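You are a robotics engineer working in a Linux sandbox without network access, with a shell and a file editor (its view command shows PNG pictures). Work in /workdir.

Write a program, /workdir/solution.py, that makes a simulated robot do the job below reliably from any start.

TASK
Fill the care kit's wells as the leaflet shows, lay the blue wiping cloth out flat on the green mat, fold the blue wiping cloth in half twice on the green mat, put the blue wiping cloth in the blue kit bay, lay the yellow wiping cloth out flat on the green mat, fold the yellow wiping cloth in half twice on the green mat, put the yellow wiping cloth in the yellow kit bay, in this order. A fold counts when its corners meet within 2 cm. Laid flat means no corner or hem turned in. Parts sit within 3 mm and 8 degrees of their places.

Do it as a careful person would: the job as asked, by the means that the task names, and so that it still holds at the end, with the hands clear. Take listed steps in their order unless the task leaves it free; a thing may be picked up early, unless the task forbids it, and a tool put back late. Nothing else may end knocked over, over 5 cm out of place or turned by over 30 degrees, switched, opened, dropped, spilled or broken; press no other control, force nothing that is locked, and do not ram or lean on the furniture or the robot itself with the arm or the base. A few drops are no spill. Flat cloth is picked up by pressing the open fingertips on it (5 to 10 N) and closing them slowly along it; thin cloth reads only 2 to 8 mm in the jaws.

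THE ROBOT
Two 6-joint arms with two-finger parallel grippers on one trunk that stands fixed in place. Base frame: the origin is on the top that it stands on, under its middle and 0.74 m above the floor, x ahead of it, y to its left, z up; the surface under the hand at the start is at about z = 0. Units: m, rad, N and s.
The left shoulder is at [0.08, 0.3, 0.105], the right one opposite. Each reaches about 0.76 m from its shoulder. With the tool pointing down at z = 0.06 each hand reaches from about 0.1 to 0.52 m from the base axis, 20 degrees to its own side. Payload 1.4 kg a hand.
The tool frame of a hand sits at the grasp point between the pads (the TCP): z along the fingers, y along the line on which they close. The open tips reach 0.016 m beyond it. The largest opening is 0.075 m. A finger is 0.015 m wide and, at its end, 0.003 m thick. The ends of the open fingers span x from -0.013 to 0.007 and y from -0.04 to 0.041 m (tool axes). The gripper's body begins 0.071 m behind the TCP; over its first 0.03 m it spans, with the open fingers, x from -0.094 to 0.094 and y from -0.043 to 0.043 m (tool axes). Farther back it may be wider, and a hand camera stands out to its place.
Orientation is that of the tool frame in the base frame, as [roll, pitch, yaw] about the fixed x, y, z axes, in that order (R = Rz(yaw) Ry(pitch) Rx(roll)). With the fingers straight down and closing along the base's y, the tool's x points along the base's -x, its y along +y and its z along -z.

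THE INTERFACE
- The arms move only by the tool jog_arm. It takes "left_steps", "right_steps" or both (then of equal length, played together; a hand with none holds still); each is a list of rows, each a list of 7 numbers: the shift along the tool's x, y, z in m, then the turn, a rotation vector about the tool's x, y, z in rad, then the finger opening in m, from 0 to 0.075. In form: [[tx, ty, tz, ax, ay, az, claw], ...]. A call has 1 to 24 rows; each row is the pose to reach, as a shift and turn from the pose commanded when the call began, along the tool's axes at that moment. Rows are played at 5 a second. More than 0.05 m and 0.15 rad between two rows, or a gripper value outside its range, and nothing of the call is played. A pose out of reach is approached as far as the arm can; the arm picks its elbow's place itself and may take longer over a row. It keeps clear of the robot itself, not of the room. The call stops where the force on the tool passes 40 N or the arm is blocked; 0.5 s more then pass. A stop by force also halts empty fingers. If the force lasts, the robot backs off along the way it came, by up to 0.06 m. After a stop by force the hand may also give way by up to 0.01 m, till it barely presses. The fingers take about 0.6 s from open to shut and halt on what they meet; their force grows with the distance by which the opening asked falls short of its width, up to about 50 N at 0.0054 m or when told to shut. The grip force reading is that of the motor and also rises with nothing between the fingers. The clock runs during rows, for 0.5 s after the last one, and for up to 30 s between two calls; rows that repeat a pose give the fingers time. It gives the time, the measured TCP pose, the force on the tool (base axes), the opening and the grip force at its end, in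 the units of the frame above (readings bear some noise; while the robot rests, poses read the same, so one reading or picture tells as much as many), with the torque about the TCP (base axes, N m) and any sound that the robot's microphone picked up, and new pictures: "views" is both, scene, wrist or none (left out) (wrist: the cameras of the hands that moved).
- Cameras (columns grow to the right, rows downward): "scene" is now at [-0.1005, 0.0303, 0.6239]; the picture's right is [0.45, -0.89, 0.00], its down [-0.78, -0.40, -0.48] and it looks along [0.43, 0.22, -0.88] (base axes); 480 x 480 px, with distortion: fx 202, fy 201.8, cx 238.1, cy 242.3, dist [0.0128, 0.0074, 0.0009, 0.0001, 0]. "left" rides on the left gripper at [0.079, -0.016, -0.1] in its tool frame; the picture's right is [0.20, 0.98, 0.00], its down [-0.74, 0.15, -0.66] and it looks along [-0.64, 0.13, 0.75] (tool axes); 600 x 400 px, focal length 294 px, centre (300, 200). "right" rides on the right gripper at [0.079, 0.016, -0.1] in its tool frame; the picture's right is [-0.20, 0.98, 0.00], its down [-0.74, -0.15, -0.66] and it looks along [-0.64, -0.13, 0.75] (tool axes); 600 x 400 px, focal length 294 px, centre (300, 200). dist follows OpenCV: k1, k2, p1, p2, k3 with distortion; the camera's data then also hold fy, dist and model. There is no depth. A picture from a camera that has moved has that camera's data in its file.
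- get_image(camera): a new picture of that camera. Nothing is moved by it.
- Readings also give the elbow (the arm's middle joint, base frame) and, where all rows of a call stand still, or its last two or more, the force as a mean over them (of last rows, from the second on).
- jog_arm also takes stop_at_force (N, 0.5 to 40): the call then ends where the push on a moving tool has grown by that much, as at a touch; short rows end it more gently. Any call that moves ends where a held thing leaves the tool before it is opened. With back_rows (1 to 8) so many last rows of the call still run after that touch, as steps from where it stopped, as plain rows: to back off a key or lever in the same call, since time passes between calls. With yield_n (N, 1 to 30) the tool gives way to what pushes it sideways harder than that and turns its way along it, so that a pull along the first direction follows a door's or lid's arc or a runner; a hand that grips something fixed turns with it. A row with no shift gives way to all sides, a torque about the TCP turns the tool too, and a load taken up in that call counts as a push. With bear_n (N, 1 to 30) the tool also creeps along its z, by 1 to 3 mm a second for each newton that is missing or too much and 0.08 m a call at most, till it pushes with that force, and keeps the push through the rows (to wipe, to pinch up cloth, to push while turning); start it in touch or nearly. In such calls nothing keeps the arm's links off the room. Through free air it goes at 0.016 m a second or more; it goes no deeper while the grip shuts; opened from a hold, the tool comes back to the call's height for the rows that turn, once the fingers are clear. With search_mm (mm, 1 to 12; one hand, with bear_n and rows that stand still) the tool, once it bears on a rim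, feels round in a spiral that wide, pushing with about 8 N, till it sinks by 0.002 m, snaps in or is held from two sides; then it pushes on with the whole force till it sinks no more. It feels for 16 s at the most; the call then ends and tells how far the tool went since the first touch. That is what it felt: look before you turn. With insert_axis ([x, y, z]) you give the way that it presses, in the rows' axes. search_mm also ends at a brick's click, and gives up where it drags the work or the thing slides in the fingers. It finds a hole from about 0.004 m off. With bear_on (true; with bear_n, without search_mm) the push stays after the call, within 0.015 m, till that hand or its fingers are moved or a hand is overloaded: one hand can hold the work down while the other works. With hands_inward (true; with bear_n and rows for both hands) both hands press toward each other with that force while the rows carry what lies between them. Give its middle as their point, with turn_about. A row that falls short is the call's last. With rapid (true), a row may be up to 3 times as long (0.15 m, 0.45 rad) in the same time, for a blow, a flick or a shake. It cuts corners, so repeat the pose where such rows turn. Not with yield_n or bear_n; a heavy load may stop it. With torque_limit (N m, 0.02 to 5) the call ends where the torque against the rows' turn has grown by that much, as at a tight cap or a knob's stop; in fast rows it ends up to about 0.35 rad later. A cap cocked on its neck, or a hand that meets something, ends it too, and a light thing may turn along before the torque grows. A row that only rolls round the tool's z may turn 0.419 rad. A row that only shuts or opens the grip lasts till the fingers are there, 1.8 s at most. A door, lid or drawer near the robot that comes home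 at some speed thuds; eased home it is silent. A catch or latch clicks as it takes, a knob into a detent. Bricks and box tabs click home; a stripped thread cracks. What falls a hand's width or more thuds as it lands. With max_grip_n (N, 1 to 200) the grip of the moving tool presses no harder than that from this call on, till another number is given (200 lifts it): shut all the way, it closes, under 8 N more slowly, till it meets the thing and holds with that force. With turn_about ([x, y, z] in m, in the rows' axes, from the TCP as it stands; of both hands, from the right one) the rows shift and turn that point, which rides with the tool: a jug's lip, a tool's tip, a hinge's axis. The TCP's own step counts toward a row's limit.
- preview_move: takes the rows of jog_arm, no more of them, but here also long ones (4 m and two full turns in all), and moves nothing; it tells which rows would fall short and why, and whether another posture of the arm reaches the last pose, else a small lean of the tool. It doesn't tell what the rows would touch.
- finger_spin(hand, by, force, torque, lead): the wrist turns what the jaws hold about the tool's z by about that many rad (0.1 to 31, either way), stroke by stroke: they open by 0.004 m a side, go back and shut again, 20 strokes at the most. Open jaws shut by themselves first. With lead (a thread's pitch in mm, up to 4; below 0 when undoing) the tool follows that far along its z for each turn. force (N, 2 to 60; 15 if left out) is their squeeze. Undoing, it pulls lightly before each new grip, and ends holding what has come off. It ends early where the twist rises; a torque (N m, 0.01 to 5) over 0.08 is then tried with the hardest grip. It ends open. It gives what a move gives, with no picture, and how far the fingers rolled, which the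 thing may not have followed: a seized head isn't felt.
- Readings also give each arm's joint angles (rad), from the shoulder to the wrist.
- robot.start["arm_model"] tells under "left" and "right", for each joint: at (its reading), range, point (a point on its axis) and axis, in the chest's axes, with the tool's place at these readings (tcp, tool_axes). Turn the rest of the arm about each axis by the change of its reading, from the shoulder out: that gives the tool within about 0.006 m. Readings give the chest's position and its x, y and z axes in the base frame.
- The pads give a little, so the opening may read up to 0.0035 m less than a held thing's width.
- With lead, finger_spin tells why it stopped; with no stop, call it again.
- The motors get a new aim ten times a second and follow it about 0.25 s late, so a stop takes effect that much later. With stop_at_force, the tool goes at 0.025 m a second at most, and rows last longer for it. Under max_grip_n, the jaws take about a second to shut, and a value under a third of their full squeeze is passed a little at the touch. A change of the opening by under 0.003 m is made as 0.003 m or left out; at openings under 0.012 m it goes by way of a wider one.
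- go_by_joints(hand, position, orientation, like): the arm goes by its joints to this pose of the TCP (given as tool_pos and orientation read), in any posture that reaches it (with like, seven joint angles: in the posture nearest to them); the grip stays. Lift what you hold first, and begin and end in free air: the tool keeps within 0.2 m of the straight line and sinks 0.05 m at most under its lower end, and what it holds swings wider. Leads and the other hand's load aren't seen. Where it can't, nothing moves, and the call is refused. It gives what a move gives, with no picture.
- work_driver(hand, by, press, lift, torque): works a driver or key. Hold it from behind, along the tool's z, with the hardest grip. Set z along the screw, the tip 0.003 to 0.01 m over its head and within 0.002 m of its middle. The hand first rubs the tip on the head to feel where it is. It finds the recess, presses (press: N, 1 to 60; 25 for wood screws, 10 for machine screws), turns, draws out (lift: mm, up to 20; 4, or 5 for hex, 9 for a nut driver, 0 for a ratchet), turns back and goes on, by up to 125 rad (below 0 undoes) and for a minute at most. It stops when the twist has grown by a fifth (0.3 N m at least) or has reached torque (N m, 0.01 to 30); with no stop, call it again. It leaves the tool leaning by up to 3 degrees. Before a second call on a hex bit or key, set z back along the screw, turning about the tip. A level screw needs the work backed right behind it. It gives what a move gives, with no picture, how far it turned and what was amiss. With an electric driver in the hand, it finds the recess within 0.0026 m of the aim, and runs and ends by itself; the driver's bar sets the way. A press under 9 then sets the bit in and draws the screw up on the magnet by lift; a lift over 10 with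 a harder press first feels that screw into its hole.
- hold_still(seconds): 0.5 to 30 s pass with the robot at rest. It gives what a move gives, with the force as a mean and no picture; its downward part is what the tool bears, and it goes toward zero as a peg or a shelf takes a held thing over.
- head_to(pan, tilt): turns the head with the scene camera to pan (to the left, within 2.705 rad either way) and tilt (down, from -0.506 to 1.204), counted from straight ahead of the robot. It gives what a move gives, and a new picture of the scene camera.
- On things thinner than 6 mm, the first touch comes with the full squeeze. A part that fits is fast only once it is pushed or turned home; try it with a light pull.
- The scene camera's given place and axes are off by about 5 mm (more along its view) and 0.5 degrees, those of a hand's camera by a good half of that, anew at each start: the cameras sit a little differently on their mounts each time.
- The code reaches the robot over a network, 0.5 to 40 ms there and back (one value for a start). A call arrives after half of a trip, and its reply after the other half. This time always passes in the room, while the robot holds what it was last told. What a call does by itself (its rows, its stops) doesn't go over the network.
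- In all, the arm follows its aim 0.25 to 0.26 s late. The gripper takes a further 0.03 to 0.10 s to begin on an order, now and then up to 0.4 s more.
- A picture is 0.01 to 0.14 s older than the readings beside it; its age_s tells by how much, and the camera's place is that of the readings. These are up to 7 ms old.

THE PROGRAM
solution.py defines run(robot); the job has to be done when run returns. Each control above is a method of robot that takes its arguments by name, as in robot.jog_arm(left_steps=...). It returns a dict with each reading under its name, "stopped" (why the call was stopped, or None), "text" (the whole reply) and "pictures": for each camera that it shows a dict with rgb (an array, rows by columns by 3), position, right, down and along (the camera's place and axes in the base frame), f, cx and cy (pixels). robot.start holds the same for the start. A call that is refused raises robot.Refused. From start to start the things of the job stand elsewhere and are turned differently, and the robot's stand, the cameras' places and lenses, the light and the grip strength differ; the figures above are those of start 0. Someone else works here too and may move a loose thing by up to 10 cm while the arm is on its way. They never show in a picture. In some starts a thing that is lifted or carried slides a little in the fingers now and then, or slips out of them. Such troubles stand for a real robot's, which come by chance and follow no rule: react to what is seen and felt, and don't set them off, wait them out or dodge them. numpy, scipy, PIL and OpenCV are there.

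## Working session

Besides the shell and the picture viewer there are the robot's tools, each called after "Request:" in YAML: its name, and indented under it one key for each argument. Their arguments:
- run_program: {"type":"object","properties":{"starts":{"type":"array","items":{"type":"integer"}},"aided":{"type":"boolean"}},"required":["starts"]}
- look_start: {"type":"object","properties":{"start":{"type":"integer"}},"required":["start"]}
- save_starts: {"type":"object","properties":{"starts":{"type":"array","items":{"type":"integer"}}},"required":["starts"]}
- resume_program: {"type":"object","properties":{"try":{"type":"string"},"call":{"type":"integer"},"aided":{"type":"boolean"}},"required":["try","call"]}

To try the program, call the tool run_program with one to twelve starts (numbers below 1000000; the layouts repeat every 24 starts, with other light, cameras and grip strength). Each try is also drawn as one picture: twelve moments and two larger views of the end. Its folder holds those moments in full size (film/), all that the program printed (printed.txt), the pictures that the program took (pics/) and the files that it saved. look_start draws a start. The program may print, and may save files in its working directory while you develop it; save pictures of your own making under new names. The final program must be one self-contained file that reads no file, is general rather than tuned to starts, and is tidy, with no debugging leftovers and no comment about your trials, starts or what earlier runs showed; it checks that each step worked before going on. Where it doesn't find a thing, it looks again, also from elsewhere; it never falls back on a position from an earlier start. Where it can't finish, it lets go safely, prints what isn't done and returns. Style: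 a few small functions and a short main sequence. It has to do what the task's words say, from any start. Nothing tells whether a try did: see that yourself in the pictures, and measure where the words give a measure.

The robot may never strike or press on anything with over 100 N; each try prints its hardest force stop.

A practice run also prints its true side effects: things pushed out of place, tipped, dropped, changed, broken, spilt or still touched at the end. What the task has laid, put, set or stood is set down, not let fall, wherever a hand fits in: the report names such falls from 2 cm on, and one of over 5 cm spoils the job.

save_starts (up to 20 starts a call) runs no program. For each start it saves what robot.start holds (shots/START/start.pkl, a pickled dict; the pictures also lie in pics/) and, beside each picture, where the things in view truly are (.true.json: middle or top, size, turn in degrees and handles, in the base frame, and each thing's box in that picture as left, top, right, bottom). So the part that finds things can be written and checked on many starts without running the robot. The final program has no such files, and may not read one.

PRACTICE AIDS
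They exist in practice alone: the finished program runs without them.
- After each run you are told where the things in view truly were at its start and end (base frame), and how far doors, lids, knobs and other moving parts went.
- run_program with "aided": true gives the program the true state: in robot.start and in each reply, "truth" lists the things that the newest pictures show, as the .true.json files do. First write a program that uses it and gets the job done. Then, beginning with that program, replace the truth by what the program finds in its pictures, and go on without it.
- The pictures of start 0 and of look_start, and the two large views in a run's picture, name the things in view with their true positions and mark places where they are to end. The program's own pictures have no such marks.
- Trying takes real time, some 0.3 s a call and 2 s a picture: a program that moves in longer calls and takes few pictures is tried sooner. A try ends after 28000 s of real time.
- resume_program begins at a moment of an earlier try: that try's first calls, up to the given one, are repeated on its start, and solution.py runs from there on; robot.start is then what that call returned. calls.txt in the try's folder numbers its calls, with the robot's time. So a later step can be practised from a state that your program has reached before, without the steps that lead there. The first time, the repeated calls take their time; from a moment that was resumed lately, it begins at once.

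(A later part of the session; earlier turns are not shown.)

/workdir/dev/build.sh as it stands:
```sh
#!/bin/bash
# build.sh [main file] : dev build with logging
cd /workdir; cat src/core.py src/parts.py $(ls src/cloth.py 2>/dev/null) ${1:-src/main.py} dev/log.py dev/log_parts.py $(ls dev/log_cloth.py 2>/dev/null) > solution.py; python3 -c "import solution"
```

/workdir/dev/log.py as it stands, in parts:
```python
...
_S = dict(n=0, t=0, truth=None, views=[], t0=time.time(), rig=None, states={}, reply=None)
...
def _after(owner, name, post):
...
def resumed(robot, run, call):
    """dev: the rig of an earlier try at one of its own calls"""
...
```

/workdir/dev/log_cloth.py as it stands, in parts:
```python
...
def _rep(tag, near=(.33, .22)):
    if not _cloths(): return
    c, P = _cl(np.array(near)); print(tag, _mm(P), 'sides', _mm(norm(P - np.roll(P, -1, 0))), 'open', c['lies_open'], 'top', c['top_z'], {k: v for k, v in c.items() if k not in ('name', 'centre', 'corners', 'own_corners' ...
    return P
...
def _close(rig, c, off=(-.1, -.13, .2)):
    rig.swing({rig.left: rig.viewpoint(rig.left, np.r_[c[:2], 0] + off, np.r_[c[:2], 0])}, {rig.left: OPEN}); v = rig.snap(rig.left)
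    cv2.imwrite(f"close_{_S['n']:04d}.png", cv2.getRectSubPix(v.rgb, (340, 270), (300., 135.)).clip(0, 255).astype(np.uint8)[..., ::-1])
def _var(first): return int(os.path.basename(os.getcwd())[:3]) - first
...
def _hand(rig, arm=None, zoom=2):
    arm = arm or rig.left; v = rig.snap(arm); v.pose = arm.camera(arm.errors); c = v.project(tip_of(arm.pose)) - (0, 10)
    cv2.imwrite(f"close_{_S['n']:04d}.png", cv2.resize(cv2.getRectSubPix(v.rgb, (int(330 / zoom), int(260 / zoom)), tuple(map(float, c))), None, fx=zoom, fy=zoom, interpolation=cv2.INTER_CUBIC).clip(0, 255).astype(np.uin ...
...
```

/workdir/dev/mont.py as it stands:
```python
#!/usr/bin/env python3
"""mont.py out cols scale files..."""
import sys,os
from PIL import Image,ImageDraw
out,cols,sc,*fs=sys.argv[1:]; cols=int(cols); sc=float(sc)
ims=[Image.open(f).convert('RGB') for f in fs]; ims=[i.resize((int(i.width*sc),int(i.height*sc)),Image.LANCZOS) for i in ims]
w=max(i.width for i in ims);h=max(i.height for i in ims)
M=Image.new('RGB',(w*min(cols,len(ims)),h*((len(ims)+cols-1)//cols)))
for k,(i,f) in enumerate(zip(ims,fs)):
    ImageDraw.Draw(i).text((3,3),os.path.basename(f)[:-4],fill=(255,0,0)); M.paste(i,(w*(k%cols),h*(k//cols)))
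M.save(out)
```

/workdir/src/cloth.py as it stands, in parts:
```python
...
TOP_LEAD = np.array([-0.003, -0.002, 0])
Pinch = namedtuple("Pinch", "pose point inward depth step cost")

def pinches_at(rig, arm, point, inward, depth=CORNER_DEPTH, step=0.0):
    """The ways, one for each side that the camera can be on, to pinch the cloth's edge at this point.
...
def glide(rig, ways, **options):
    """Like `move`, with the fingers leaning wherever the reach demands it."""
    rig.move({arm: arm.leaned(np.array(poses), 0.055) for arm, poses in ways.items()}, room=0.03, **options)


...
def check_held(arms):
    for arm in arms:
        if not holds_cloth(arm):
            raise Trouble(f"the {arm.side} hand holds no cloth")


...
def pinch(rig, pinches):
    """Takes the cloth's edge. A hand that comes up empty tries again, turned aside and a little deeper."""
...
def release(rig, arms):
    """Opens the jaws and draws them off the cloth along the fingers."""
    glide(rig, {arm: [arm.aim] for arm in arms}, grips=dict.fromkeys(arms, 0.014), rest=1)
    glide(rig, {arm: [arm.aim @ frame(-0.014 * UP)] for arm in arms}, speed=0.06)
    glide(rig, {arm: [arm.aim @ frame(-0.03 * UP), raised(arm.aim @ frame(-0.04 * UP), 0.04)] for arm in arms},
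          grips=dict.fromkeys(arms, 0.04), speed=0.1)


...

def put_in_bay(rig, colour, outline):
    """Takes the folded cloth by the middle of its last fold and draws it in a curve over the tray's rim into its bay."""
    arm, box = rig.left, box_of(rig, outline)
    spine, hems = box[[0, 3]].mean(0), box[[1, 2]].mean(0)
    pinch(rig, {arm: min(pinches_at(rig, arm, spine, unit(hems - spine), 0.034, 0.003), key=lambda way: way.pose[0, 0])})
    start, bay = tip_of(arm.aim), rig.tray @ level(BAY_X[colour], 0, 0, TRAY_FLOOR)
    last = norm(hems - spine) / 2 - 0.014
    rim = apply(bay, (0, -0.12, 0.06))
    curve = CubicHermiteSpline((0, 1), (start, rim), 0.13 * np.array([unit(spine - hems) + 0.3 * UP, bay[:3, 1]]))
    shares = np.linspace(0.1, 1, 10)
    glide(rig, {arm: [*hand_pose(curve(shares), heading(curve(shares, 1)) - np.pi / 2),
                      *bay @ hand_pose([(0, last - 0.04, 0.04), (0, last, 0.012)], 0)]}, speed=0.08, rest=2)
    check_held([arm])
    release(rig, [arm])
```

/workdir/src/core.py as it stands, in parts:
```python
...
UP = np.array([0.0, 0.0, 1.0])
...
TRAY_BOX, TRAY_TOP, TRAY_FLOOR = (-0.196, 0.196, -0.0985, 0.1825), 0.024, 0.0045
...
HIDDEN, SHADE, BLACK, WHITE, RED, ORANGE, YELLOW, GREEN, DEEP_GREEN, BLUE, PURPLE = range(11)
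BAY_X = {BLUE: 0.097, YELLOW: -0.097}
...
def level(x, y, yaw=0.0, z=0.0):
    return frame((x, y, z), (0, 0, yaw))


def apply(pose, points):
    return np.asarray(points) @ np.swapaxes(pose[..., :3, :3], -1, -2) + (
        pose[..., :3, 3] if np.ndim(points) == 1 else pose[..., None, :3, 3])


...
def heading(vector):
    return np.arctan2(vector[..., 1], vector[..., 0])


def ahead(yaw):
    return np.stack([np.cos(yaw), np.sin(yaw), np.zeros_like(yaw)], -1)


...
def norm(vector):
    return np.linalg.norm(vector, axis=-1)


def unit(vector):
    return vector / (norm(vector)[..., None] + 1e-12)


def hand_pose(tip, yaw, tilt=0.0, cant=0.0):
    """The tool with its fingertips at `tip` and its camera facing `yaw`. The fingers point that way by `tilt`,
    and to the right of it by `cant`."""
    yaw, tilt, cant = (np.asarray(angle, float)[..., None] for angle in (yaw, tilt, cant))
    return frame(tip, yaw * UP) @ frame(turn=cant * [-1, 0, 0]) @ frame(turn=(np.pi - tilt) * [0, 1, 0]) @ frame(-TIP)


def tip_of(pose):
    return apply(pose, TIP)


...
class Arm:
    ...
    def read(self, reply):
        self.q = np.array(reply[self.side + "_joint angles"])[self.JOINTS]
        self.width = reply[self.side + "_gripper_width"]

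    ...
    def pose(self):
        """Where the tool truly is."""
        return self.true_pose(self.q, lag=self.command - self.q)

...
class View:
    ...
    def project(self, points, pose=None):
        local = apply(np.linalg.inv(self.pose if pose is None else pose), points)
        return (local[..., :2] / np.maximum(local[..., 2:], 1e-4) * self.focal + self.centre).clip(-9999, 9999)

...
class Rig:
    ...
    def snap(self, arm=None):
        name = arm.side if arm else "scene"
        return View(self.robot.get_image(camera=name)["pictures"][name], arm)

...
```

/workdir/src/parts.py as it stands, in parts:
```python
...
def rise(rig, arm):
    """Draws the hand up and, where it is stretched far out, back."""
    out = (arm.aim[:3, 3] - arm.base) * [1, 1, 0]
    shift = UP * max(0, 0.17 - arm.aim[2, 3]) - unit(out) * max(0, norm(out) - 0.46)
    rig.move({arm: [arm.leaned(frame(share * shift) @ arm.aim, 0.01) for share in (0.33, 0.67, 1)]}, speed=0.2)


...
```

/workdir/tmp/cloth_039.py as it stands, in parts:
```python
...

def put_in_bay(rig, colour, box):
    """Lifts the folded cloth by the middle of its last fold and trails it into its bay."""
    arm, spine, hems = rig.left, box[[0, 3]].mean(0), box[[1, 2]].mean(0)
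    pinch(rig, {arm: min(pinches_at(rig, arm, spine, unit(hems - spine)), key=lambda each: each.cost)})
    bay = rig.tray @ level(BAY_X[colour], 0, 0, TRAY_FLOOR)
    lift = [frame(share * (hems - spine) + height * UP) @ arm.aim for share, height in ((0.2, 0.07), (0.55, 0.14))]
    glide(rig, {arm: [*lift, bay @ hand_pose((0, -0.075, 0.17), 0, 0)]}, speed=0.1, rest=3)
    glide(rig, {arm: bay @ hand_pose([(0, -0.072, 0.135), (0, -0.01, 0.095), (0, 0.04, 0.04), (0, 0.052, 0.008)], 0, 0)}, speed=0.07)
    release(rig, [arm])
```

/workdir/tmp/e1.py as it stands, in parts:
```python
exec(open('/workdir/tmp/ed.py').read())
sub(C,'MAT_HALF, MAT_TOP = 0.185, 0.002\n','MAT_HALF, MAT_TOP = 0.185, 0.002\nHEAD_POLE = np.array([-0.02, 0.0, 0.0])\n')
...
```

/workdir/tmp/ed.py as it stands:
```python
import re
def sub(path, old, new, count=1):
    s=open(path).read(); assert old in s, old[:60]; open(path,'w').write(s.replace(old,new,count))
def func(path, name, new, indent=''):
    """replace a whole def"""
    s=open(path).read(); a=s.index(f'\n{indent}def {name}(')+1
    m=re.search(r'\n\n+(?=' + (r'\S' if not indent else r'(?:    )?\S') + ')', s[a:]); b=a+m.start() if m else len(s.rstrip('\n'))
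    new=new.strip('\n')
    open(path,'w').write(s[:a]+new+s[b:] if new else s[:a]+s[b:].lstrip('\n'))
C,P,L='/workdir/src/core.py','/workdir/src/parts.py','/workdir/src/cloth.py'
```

```bash
cd /workdir
cat > dev/m_g7.py <<'EOF'


def run(robot):
    global PINCH_GAP
    rig = resumed(robot, '062_start9', 802); arm = rig.left; colour = BLUE; v = _var(64)
    box = np.c_[np.array([[339, 247], [331, 97], [476, 81], [490, 231]]) / 1000, [.004] * 4]
    _after(None, 'nip', lambda *a: (_hand(rig), _rep('nipped', (.42, .2))))
    _after(Rig, 'press', lambda *a: _hand(rig))
    spine, hems = box[[0, 3]].mean(0), box[[1, 2]].mean(0); bay = rig.tray @ level(BAY_X[colour], 0, 0, TRAY_FLOOR)
    PINCH_GAP = .011
    if v == 1:
        inward = unit(box[2] - box[0]); PINCH_GAP = .007
        pinch(rig, {arm: min(pinches_at(rig, arm, box[0] + .003 * inward, inward, 0.026, 0.002), key=lambda way: way.pose[0, 0])})
        bay = rig.tray @ level(BAY_X[YELLOW], 0, 0, TRAY_FLOOR); way = ahead(np.radians(135))
        start, end = tip_of(arm.aim), apply(bay, .085 * way + .012 * UP); mid = end - .26 * way + .04 * UP
        glide(rig, {arm: [hand_pose(p, np.radians(y)) for p, y in ((mid, 20), (end - .06 * way + .03 * UP, 45), (end, 45))]}, speed=.08, rest=2)
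    else:
        depth, step = {0: (.018, .003), 2: (.022, .006), 3: (.013, .003)}[v]
        pinch(rig, {arm: min(pinches_at(rig, arm, spine, unit(hems - spine), depth, step), key=lambda way: way.pose[0, 0])})
        start = tip_of(arm.aim); last = norm(hems - spine) / 2 - 0.004
        rim = apply(bay, (0, -0.12, 0.06))
        curve = CubicHermiteSpline((0, 1), (start, rim), 0.13 * np.array([unit(spine - hems) + 0.3 * UP, bay[:3, 1]]))
        shares = np.linspace(0.1, 1, 10)
        glide(rig, {arm: [*hand_pose(curve(shares), heading(curve(shares, 1)) - np.pi / 2),
                          *bay @ hand_pose([(0, last - 0.04, 0.04), (0, last, 0.012)], 0)]}, speed=0.08, rest=2)
    release(rig, [arm])
    c = bay[:3, 3]; rise(rig, rig.left); _close(rig, c, (0, -.03, .3)); _rep('bay', c[:2])
EOF
dev/build.sh dev/m_g7.py && for n in 064 065; do N=$n FROM=Q python3 dev/dry.py 040_start9 | tail -4 | cut -c1-150; done
```

```text
[812 15s]   release at [[411, 627, 16]] aim [[411, 627, 16]] [0.003]
[818 23s] bay [[470, 517, 5], [445, 498, 35], [470, 470, 22], [466, 505, 5]] sides [43, 40, 39, 13] open 0.25 top 0.044 
[818 23s] END real 1 cpu 1 pics 3

[812 15s]   release at [[157, 616, 16]] aim [[156, 616, 16]] [0.003]
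[818 23s] bay [[470, 517, 5], [445, 498, 35], [470, 470, 22], [466, 505, 5]] sides [43, 40, 39, 13] open 0.25 top 0.044 
[818 23s] END real 1 cpu 1 pics 3
```

Request:
resume_program:
  try: "062_start9"
  call: 802
  aided: true

```text
start 9: the program ran to its end; ended at 1329 s after 16 calls; force stops 0; side effects: none; picture: runs/064_start9/film.png
truly, at the start (base frame, m): cleaner bottle middle [0.241, 0.387, 0.057], turned 71.0 degrees; defoamer bottle middle [0.204, 0.201, 0.045], turned 67.0 degrees; test strip tube middle [0.341, 0.293, 0.039], turned 94.0 degrees; grease pot middle [0.396, 0.358, 0.024], turned 66.0 degrees; drain stopper middle [0.383, 0.237, 0.022], turned 88.0 degrees; fuse case middle [0.238, 0.317, 0.025], turned 95.0 degrees; hand brush middle [0.386, 0.116, 0.024], turned 90.0 degrees; wiping cloth middle [0.378, -0.049, 0.019], its own corners [[0.423, -0.158, 0.024], [0.366, -0.081, 0.001], [0.276, 0.072, 0.003], [0.41, -0.138, 0.039]], 25% lying open; green mat top [0.335, 0.25, 0.002], turned 90.0 degrees; blue kit bay top [0.412, 0.555, 0.004], turned 90.0 degrees; wiping cloth middle [0.166, -0.065, 0.016], its own corners [[0.281, -0.098, 0.003], [0.185, -0.076, 0.001], [0.16, 0.085, 0.011], [0.046, -0.073, 0.003]], 30% lying open; yellow kit bay top [0.218, 0.555, 0.004], turned 90.0 degrees; care kit tray middle [0.315, 0.597, 0.012], turned 90.0 degrees
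truly, at the end (base frame, m): cleaner bottle middle [0.152, 0.697, 0.059], turned 170.0 degrees; defoamer bottle middle [0.21, 0.696, 0.047], turned 87.0 degrees; test strip tube middle [0.262, 0.696, 0.041], turned 124.0 degrees; grease pot middle [0.321, 0.696, 0.026], turned 86.0 degrees; drain stopper middle [0.386, 0.696, 0.024], turned 128.0 degrees; hand brush middle [0.487, 0.697, 0.026], turned 90.0 degrees; wiping cloth middle [0.405, 0.554, 0.009], its own corners [[0.461, 0.468, 0.01], [0.459, 0.47, 0.017], [0.475, 0.503, 0.018], [0.454, 0.471, 0.005]], 27% lying open; green mat top [0.335, 0.25, 0.002], turned 90.0 degrees; blue kit bay top [0.412, 0.555, 0.004], turned 90.0 degrees; wiping cloth middle [0.165, -0.067, 0.016], its own corners [[0.281, -0.096, 0.005], [0.184, -0.076, 0.001], [0.16, 0.084, 0.003], [0.044, -0.073, 0.004]], 30% lying open; yellow kit bay top [0.218, 0.555, 0.004], turned 90.0 degrees; care kit tray middle [0.315, 0.597, 0.012], turned 90.0 degrees
```

Request:
resume_program:
  try: "062_start9"
  call: 802
  aided: true

```text
start 9: the program ran to its end; ended at 1329 s after 16 calls; force stops 0; side effects: none; picture: runs/065_start9/film.png
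truly, at the start (base frame, m): cleaner bottle middle [0.241, 0.387, 0.057], turned 71.0 degrees; defoamer bottle middle [0.204, 0.201, 0.045], turned 67.0 degrees; test strip tube middle [0.341, 0.293, 0.039], turned 94.0 degrees; grease pot middle [0.396, 0.358, 0.024], turned 66.0 degrees; drain stopper middle [0.383, 0.237, 0.022], turned 88.0 degrees; fuse case middle [0.238, 0.317, 0.025], turned 95.0 degrees; hand brush middle [0.386, 0.116, 0.024], turned 90.0 degrees; wiping cloth middle [0.378, -0.049, 0.019], its own corners [[0.423, -0.158, 0.024], [0.366, -0.081, 0.001], [0.276, 0.072, 0.003], [0.41, -0.138, 0.039]], 25% lying open; green mat top [0.335, 0.25, 0.002], turned 90.0 degrees; blue kit bay top [0.412, 0.555, 0.004], turned 90.0 degrees; wiping cloth middle [0.166, -0.065, 0.016], its own corners [[0.281, -0.098, 0.003], [0.185, -0.076, 0.001], [0.16, 0.085, 0.011], [0.046, -0.073, 0.003]], 30% lying open; yellow kit bay top [0.218, 0.555, 0.004], turned 90.0 degrees; care kit tray middle [0.315, 0.597, 0.012], turned 90.0 degrees
truly, at the end (base frame, m): cleaner bottle middle [0.152, 0.697, 0.059], turned 170.0 degrees; defoamer bottle middle [0.21, 0.697, 0.047], turned 85.0 degrees; test strip tube middle [0.262, 0.696, 0.041], turned 124.0 degrees; grease pot middle [0.321, 0.696, 0.026], turned 86.0 degrees; drain stopper middle [0.386, 0.696, 0.024], turned 128.0 degrees; fuse case middle [0.44, 0.696, 0.027], turned 90.0 degrees; hand brush middle [0.487, 0.697, 0.026], turned 90.0 degrees; wiping cloth middle [0.223, 0.561, 0.008], its own corners [[0.299, 0.497, 0.008], [0.297, 0.497, 0.015], [0.294, 0.509, 0.021], [0.297, 0.495, 0.005]], 26% lying open; green mat top [0.335, 0.25, 0.002], turned 90.0 degrees; blue kit bay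 top [0.412, 0.555, 0.004], turned 90.0 degrees; wiping cloth middle [0.165, -0.067, 0.016], its own corners [[0.281, -0.096, 0.005], [0.184, -0.076, 0.001], [0.16, 0.084, 0.003], [0.044, -0.073, 0.004]], 30% lying open; yellow kit bay top [0.218, 0.555, 0.004], turned 90.0 degrees; care kit tray middle [0.315, 0.597, 0.012], turned 90.0 degrees; leaflet middle [-0.07, 0.679, 0.133], turned 86.0 degrees
```

Request:
resume_program:
  try: "062_start9"
  call: 802
  aided: true

```text
start 9: the program ran to its end; ended at 1329 s after 16 calls; force stops 0; side effects: none; picture: runs/066_start9/film.png
truly, at the start (base frame, m): cleaner bottle middle [0.241, 0.387, 0.057], turned 71.0 degrees; defoamer bottle middle [0.204, 0.201, 0.045], turned 67.0 degrees; test strip tube middle [0.341, 0.293, 0.039], turned 94.0 degrees; grease pot middle [0.396, 0.358, 0.024], turned 66.0 degrees; drain stopper middle [0.383, 0.237, 0.022], turned 88.0 degrees; fuse case middle [0.238, 0.317, 0.025], turned 95.0 degrees; hand brush middle [0.386, 0.116, 0.024], turned 90.0 degrees; wiping cloth middle [0.378, -0.049, 0.019], its own corners [[0.423, -0.158, 0.024], [0.366, -0.081, 0.001], [0.276, 0.072, 0.003], [0.41, -0.138, 0.039]], 25% lying open; green mat top [0.335, 0.25, 0.002], turned 90.0 degrees; blue kit bay top [0.412, 0.555, 0.004], turned 90.0 degrees; wiping cloth middle [0.166, -0.065, 0.016], its own corners [[0.281, -0.098, 0.003], [0.185, -0.076, 0.001], [0.16, 0.085, 0.011], [0.046, -0.073, 0.003]], 30% lying open; yellow kit bay top [0.218, 0.555, 0.004], turned 90.0 degrees; care kit tray middle [0.315, 0.597, 0.012], turned 90.0 degrees
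truly, at the end (base frame, m): cleaner bottle middle [0.152, 0.697, 0.059], turned 170.0 degrees; defoamer bottle middle [0.21, 0.696, 0.047], turned 87.0 degrees; test strip tube middle [0.262, 0.696, 0.041], turned 124.0 degrees; grease pot middle [0.321, 0.696, 0.026], turned 86.0 degrees; drain stopper middle [0.386, 0.696, 0.024], turned 128.0 degrees; fuse case middle [0.44, 0.696, 0.027], turned 90.0 degrees; hand brush middle [0.487, 0.697, 0.026], turned 90.0 degrees; wiping cloth middle [0.402, 0.553, 0.008], its own corners [[0.456, 0.464, 0.009], [0.452, 0.466, 0.016], [0.469, 0.503, 0.019], [0.449, 0.464, 0.005]], 27% lying open; green mat top [0.335, 0.25, 0.002], turned 90.0 degrees; blue kit bay top [0.412, 0.555, 0.004], turned 90.0 degrees; wiping cloth middle [0.165, -0.067, 0.016], its own corners [[0.281, -0.096, 0.005], [0.184, -0.076, 0.001], [0.16, 0.084, 0.003], [0.044, -0.073, 0.004]], 30% lying open; yellow kit bay top [0.218, 0.555, 0.004], turned 90.0 degrees; care kit tray middle [0.315, 0.597, 0.012], turned 90.0 degrees
```

```bash
cd /workdir && for r in 064 065 066; do cut -c1-170 runs/$r*/log.txt; done; python3 dev/mont.py tmp/a.png 3 1 runs/06[456]*/close_*.png
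```

```text
[802 0s] PINCH [('left', [414, 236], 'yaw', -4, 'tilt', 6, 0.0)]
[808 1312s]   ONE [414, 239] inner off [2, -2] z out/in [[1.0, 4.0], [2.7, 3.0]] w 0.0019
[809 1313s]   nip [('left', 0.0019)]
[810 1313s] nipped [[473, 84, 6], [467, 82, 12], [475, 112, 18], [467, 84, 3]] sides [9, 32, 33, 7] open 0.24 top 0.043 
[810 1313s]   widths [0.0019]
[812 1321s]   release at [[410, 622, 17]] aim [[411, 627, 16]] [0.0019]
[818 1329s] bay [[459, 469, 10], [457, 471, 17], [473, 504, 18], [452, 472, 5]] sides [8, 37, 40, 9] open 0.27 top 0.03 
[818 1329s] END real 73 cpu 1 pics 3
[802 0s] PINCH [('left', [347, 237], 'yaw', 40, 'tilt', 4, 0.0)]
[808 1312s]   ONE [341, 245] inner off [6, 6] z out/in [[1.9, 4.2], [3.1, 3.6]] w 0.0036
[809 1312s]   nip [('left', 0.0034)]
[810 1312s] nipped [[472, 85, 7], [466, 83, 13], [466, 101, 22], [467, 84, 3]] sides [9, 20, 26, 6] open 0.25 top 0.026 
[810 1312s]   widths [0.0034]
[812 1320s]   release at [[157, 611, 16]] aim [[156, 616, 16]] [0.0034]
[818 1329s] bay [[297, 498, 8], [295, 498, 15], [292, 510, 21], [295, 496, 5]] sides [7, 14, 21, 4] open 0.26 top 0.021 
[818 1329s] END real 91 cpu 1 pics 3
[802 0s] PINCH [('left', [414, 234], 'yaw', -4, 'tilt', 10, 0.0)]
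[808 1312s]   ONE [414, 239] inner off [-5, -7] z out/in [[2.0, 7.6], [2.7, 3.4]] w 0.0021
[809 1313s]   nip [('left', 0.0021)]
[810 1313s] nipped [[472, 83, 7], [467, 84, 14], [473, 114, 19], [467, 84, 3]] sides [9, 31, 35, 6] open 0.25 top 0.034 
[810 1313s]   widths [0.0021]
[812 1321s]   release at [[411, 623, 18]] aim [[411, 627, 16]] [0.0019]
[818 1329s] bay [[454, 465, 9], [450, 467, 16], [467, 504, 19], [447, 465, 5]] sides [8, 41, 46, 8] open 0.27 top 0.031 
[818 1329s] END real 82 cpu 1 pics 3
```

View /workdir/tmp/a.png

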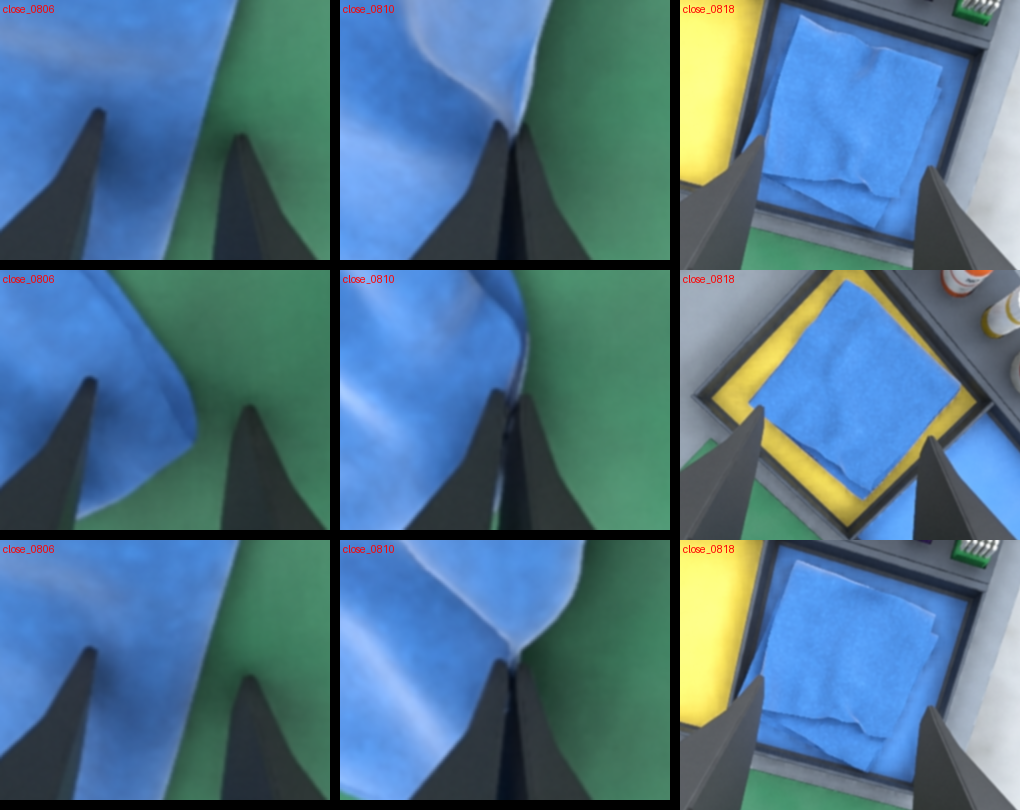

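```bash
cd /workdir
python3 - <<'EOF'
exec(open('tmp/ed.py').read())
func(L,'put_in_bay','''
def put_in_bay(rig, colour, box):
    """Lifts the folded cloth by the corner where its folds meet, and lays it down along its bay's diagonal."""
    arm, inward = rig.left, unit(box[2] - box[0])
    pinch(rig, {arm: min(pinches_at(rig, arm, box[0] + 0.003 * inward, inward, step=0.002), key=lambda way: way.pose[0, 0])})
    here, bay = level(*box[0, :2], heading(-inward)), rig.tray @ level(BAY_X[colour], 0, 0.75 * np.pi, TRAY_FLOOR)
    lifted = here @ hand_pose([(-0.005, 0, 0.05), (-0.06, 0, 0.16), (-0.15, 0, 0.25)], -np.pi / 2)
    glide(rig, {arm: [*lifted, bay @ hand_pose((-0.145, 0, 0.25), -np.pi / 2)]}, speed=0.1, rest=3)
    check_held([arm])
    glide(rig, {arm: bay @ hand_pose([(0.02, 0, 0.1), (0.075, 0, 0.04), (0.087, 0, 0.012)], -np.pi / 2)}, speed=0.08, rest=2)
    check_held([arm])
    release(rig, [arm])
''')
EOF
cat > dev/m_g7.py <<'EOF'


def run(robot):
    rig = resumed(robot, '062_start9', 802); arm = rig.left; colour = BLUE
    box = np.c_[np.array([[339, 247], [331, 97], [476, 81], [490, 231]]) / 1000, [.004] * 4]
    def shot(*a):
        v = rig.snap(); cv2.imwrite(f"close_{_S['n']:04d}.png", cv2.resize(cv2.getRectSubPix(v.rgb, (170, 135), tuple(map(float, v.project(tip_of(arm.pose) * [1, 1, .6])))), None, fx=2, fy=2, interpolation=cv2.INTER_CUBIC).clip(0, 255).astype(np.uint8)[..., ::-1]); _rep('held', tip_of(arm.pose))
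    _after(None, 'check_held', shot)
    put_in_bay(rig, colour, box)
    c = apply(rig.tray, (BAY_X[colour], 0, 0)); rise(rig, rig.left); _close(rig, c, (0, -.03, .3)); _rep('bay', c[:2])
EOF
dev/build.sh dev/m_g7.py && N=067 FROM=Q python3 dev/dry.py 040_start9 | tail -8 | cut -c1-150
```

```text
[809 8s] held [[470, 517, 5], [445, 498, 35], [470, 470, 22], [466, 505, 5]] sides [43, 40, 39, 13] open 0.25 top 0.044 
[809 8s]   widths [0.003]
[812 16s] held [[470, 517, 5], [445, 498, 35], [470, 470, 22], [466, 505, 5]] sides [43, 40, 39, 13] open 0.25 top 0.044 
[814 21s] held [[470, 517, 5], [445, 498, 35], [470, 470, 22], [466, 505, 5]] sides [43, 40, 39, 13] open 0.25 top 0.044 
[814 21s]   release at [[349, 617, 16]] aim [[349, 618, 16]] [0.003]
[820 28s] bay [[470, 517, 5], [445, 498, 35], [470, 470, 22], [466, 505, 5]] sides [43, 40, 39, 13] open 0.25 top 0.044 
[820 28s] END real 1 cpu 1 pics 4
```

Request:
resume_program:
  try: "062_start9"
  call: 802
  aided: true

```text
start 9: the program ran to its end; ended at 1333 s after 18 calls; force stops 0; side effects: none; picture: runs/067_start9/film.png
truly, at the start (base frame, m): cleaner bottle middle [0.241, 0.387, 0.057], turned 71.0 degrees; defoamer bottle middle [0.204, 0.201, 0.045], turned 67.0 degrees; test strip tube middle [0.341, 0.293, 0.039], turned 94.0 degrees; grease pot middle [0.396, 0.358, 0.024], turned 66.0 degrees; drain stopper middle [0.383, 0.237, 0.022], turned 88.0 degrees; fuse case middle [0.238, 0.317, 0.025], turned 95.0 degrees; hand brush middle [0.386, 0.116, 0.024], turned 90.0 degrees; wiping cloth middle [0.378, -0.049, 0.019], its own corners [[0.423, -0.158, 0.024], [0.366, -0.081, 0.001], [0.276, 0.072, 0.003], [0.41, -0.138, 0.039]], 25% lying open; green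 mat top [0.335, 0.25, 0.002], turned 90.0 degrees; blue kit bay top [0.412, 0.555, 0.004], turned 90.0 degrees; wiping cloth middle [0.166, -0.065, 0.016], its own corners [[0.281, -0.098, 0.003], [0.185, -0.076, 0.001], [0.16, 0.085, 0.011], [0.046, -0.073, 0.003]], 30% lying open; yellow kit bay top [0.218, 0.555, 0.004], turned 90.0 degrees; care kit tray middle [0.315, 0.597, 0.012], turned 90.0 degrees
truly, at the end (base frame, m): cleaner bottle middle [0.152, 0.697, 0.059], turned 170.0 degrees; defoamer bottle middle [0.21, 0.696, 0.047], turned 87.0 degrees; test strip tube middle [0.262, 0.696, 0.041], turned 124.0 degrees; grease pot middle [0.321, 0.696, 0.026], turned 86.0 degrees; drain stopper middle [0.386, 0.696, 0.024], turned 128.0 degrees; fuse case middle [0.44, 0.696, 0.027], turned 90.0 degrees; hand brush middle [0.487, 0.697, 0.026], turned 90.0 degrees; wiping cloth middle [0.42, 0.591, 0.022], its own corners [[0.461, 0.548, 0.005], [0.472, 0.535, 0.027], [0.481, 0.551, 0.039], [0.453, 0.561, 0.005]], 19% lying open; green mat top [0.335, 0.25, 0.002], turned 90.0 degrees; blue kit bay top [0.412, 0.555, 0.004], turned 90.0 degrees; wiping cloth middle [0.165, -0.067, 0.016], its own corners [[0.281, -0.096, 0.005], [0.184, -0.076, 0.001], [0.16, 0.084, 0.003], [0.044, -0.073, 0.004]], 30% lying open; care kit tray middle [0.315, 0.597, 0.012], turned 90.0 degrees
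```

```bash
cd /workdir && for r in 067; do cut -c1-170 runs/$r*/log.txt; done; python3 dev/mont.py tmp/a.png 4 1 runs/067*/close_*.png
```

```text
[802 0s] PINCH [('left', [347, 237], 'yaw', 40, 'tilt', 4, 0.0)]
[807 1312s]   ONE [341, 245] inner off [7, 6] z out/in [[2.0, 4.4], [3.4, 3.9]] w 0.0034
[808 1312s]   nip [('left', 0.0034)]
[809 1312s] held [[472, 85, 7], [466, 83, 13], [466, 101, 22], [467, 84, 3]] sides [9, 20, 26, 6] open 0.25 top 0.027 
[809 1312s]   widths [0.0034]
[812 1320s] held [[515, 506, 85], [541, 499, 91], [554, 489, 104], [508, 510, 93]] sides [28, 21, 52, 11] open 0.1 top 0.272 
[814 1326s] held [[459, 549, 5], [469, 536, 28], [477, 552, 41], [451, 562, 5]] sides [28, 22, 46, 15] open 0.19 top 0.062 
[814 1326s]   release at [[352, 617, 19]] aim [[349, 618, 16]] [0.0034]
[820 1333s] bay [[459, 549, 5], [470, 536, 27], [479, 552, 39], [451, 562, 5]] sides [28, 22, 45, 15] open 0.19 top 0.057 
[820 1333s] END real 80 cpu 1 pics 4
```

View /workdir/tmp/a.png

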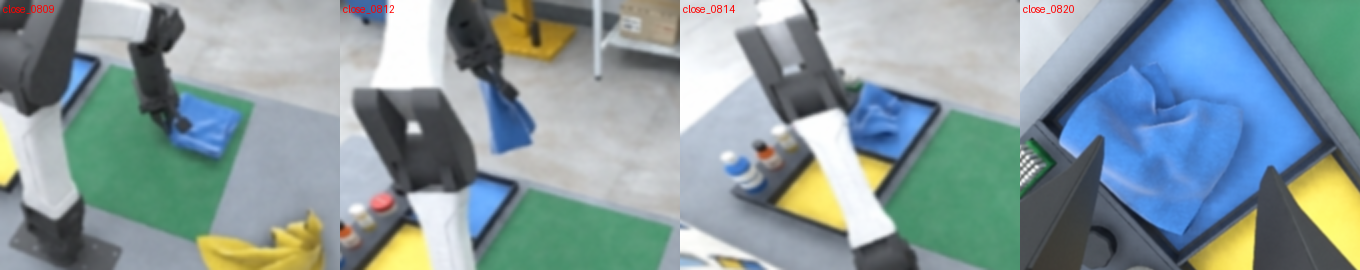

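```bash
cd /workdir
python3 - <<'EOF'
exec(open('tmp/ed.py').read())
func(L,'put_in_bay','''
def put_in_bay(rig, colour, box):
    """Draws the folded cloth over the tray's rim by the corner where its folds meet, steering it like a trailer."""
    arm, inward = rig.left, unit(box[2] - box[0])
    pinch(rig, {arm: min(pinches_at(rig, arm, box[0] + 0.003 * inward, inward, step=0.002), key=lambda way: way.pose[0, 0])})
    bay = rig.tray @ level(BAY_X[colour], 0, 0.75 * np.pi, TRAY_FLOOR)
    ends, ways = np.array([tip_of(arm.aim), apply(bay, (0.09, 0, 0.012))]), np.array([-inward, bay[:3, 0]])
    axle, shares = CubicHermiteSpline((0, 1), ends - DRAWBAR * ways, 0.45 * ways), np.linspace(0.04, 1, 25)
    ways, lifts = unit(axle(shares, 1)), np.interp(shares, (0, 0.3, 0.85, 1), (0, 0.04, 0.035, 0))
    glide(rig, {arm: hand_pose(axle(shares) + DRAWBAR * ways + np.outer(lifts, UP), heading(ways) - np.pi / 2)},
          speed=0.08, rest=2)
    check_held([arm])
    release(rig, [arm])
''')
sub(L,'Pinch = namedtuple','# A folded cloth that is drawn by its corner turns about a point this far behind the fingers.\nDRAWBAR = 0.11\nPinch = namedtuple')
EOF
dev/build.sh dev/m_g7.py && N=068 FROM=Q python3 dev/dry.py 040_start9 | tail -5 | cut -c1-150
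```

```text
[812 16s] held [[470, 517, 5], [445, 498, 35], [470, 470, 22], [466, 505, 5]] sides [43, 40, 39, 13] open 0.25 top 0.044 
[812 16s]   release at [[347, 620, 16]] aim [[347, 620, 16]] [0.003]
[818 23s] bay [[470, 517, 5], [445, 498, 35], [470, 470, 22], [466, 505, 5]] sides [43, 40, 39, 13] open 0.25 top 0.044 
[818 23s] END real 1 cpu 2 pics 3
```

Request:
resume_program:
  try: "062_start9"
  call: 802
  aided: true

```text
start 9: the program ran to its end; ended at 1330 s after 16 calls; force stops 0; side effects: none; picture: runs/068_start9/film.png
truly, at the start (base frame, m): cleaner bottle middle [0.241, 0.387, 0.057], turned 71.0 degrees; defoamer bottle middle [0.204, 0.201, 0.045], turned 67.0 degrees; test strip tube middle [0.341, 0.293, 0.039], turned 94.0 degrees; grease pot middle [0.396, 0.358, 0.024], turned 66.0 degrees; drain stopper middle [0.383, 0.237, 0.022], turned 88.0 degrees; fuse case middle [0.238, 0.317, 0.025], turned 95.0 degrees; hand brush middle [0.386, 0.116, 0.024], turned 90.0 degrees; wiping cloth middle [0.378, -0.049, 0.019], its own corners [[0.423, -0.158, 0.024], [0.366, -0.081, 0.001], [0.276, 0.072, 0.003], [0.41, -0.138, 0.039]], 25% lying open; green mat top [0.335, 0.25, 0.002], turned 90.0 degrees; blue kit bay top [0.412, 0.555, 0.004], turned 90.0 degrees; wiping cloth middle [0.166, -0.065, 0.016], its own corners [[0.281, -0.098, 0.003], [0.185, -0.076, 0.001], [0.16, 0.085, 0.011], [0.046, -0.073, 0.003]], 30% lying open; yellow kit bay top [0.218, 0.555, 0.004], turned 90.0 degrees; care kit tray middle [0.315, 0.597, 0.012], turned 90.0 degrees
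truly, at the end (base frame, m): cleaner bottle middle [0.152, 0.697, 0.059], turned 170.0 degrees; defoamer bottle middle [0.21, 0.696, 0.047], turned 87.0 degrees; test strip tube middle [0.262, 0.696, 0.041], turned 124.0 degrees; grease pot middle [0.321, 0.696, 0.026], turned 86.0 degrees; drain stopper middle [0.386, 0.696, 0.024], turned 128.0 degrees; fuse case middle [0.44, 0.696, 0.027], turned 90.0 degrees; hand brush middle [0.487, 0.697, 0.026], turned 90.0 degrees; wiping cloth middle [0.425, 0.573, 0.008], its own corners [[0.505, 0.517, 0.01], [0.504, 0.515, 0.017], [0.502, 0.528, 0.021], [0.505, 0.514, 0.005]], 25% lying open; green mat top [0.335, 0.25, 0.002], turned 90.0 degrees; blue kit bay top [0.412, 0.555, 0.004], turned 90.0 degrees; wiping cloth middle [0.165, -0.067, 0.016], its own corners [[0.281, -0.096, 0.005], [0.184, -0.076, 0.001], [0.16, 0.084, 0.003], [0.044, -0.073, 0.004]], 30% lying open; care kit tray middle [0.315, 0.597, 0.012], turned 90.0 degrees
```

```bash
cd /workdir && for r in 068; do cut -c1-170 runs/$r*/log.txt; done; python3 dev/mont.py tmp/a.png 4 1 runs/068*/close_*.png
```

```text
[802 0s] PINCH [('left', [347, 237], 'yaw', 40, 'tilt', 4, 0.0)]
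[807 1312s]   ONE [341, 245] inner off [9, 7] z out/in [[1.7, 4.2], [3.5, 4.0]] w 0.0034
[808 1312s]   nip [('left', 0.0027)]
[809 1312s] held [[472, 85, 7], [466, 83, 13], [466, 101, 22], [467, 84, 3]] sides [9, 20, 26, 6] open 0.25 top 0.029 
[809 1312s]   widths [0.0027]
[812 1322s] held [[503, 518, 10], [501, 517, 17], [500, 529, 21], [503, 515, 5]] sides [7, 13, 21, 6] open 0.24 top 0.029 
[812 1322s]   release at [[353, 619, 17]] aim [[347, 620, 16]] [0.0027]
[818 1330s] bay [[503, 518, 10], [502, 516, 17], [500, 529, 21], [503, 515, 5]] sides [7, 14, 21, 6] open 0.25 top 0.024 
[818 1330s] END real 115 cpu 2 pics 3
```

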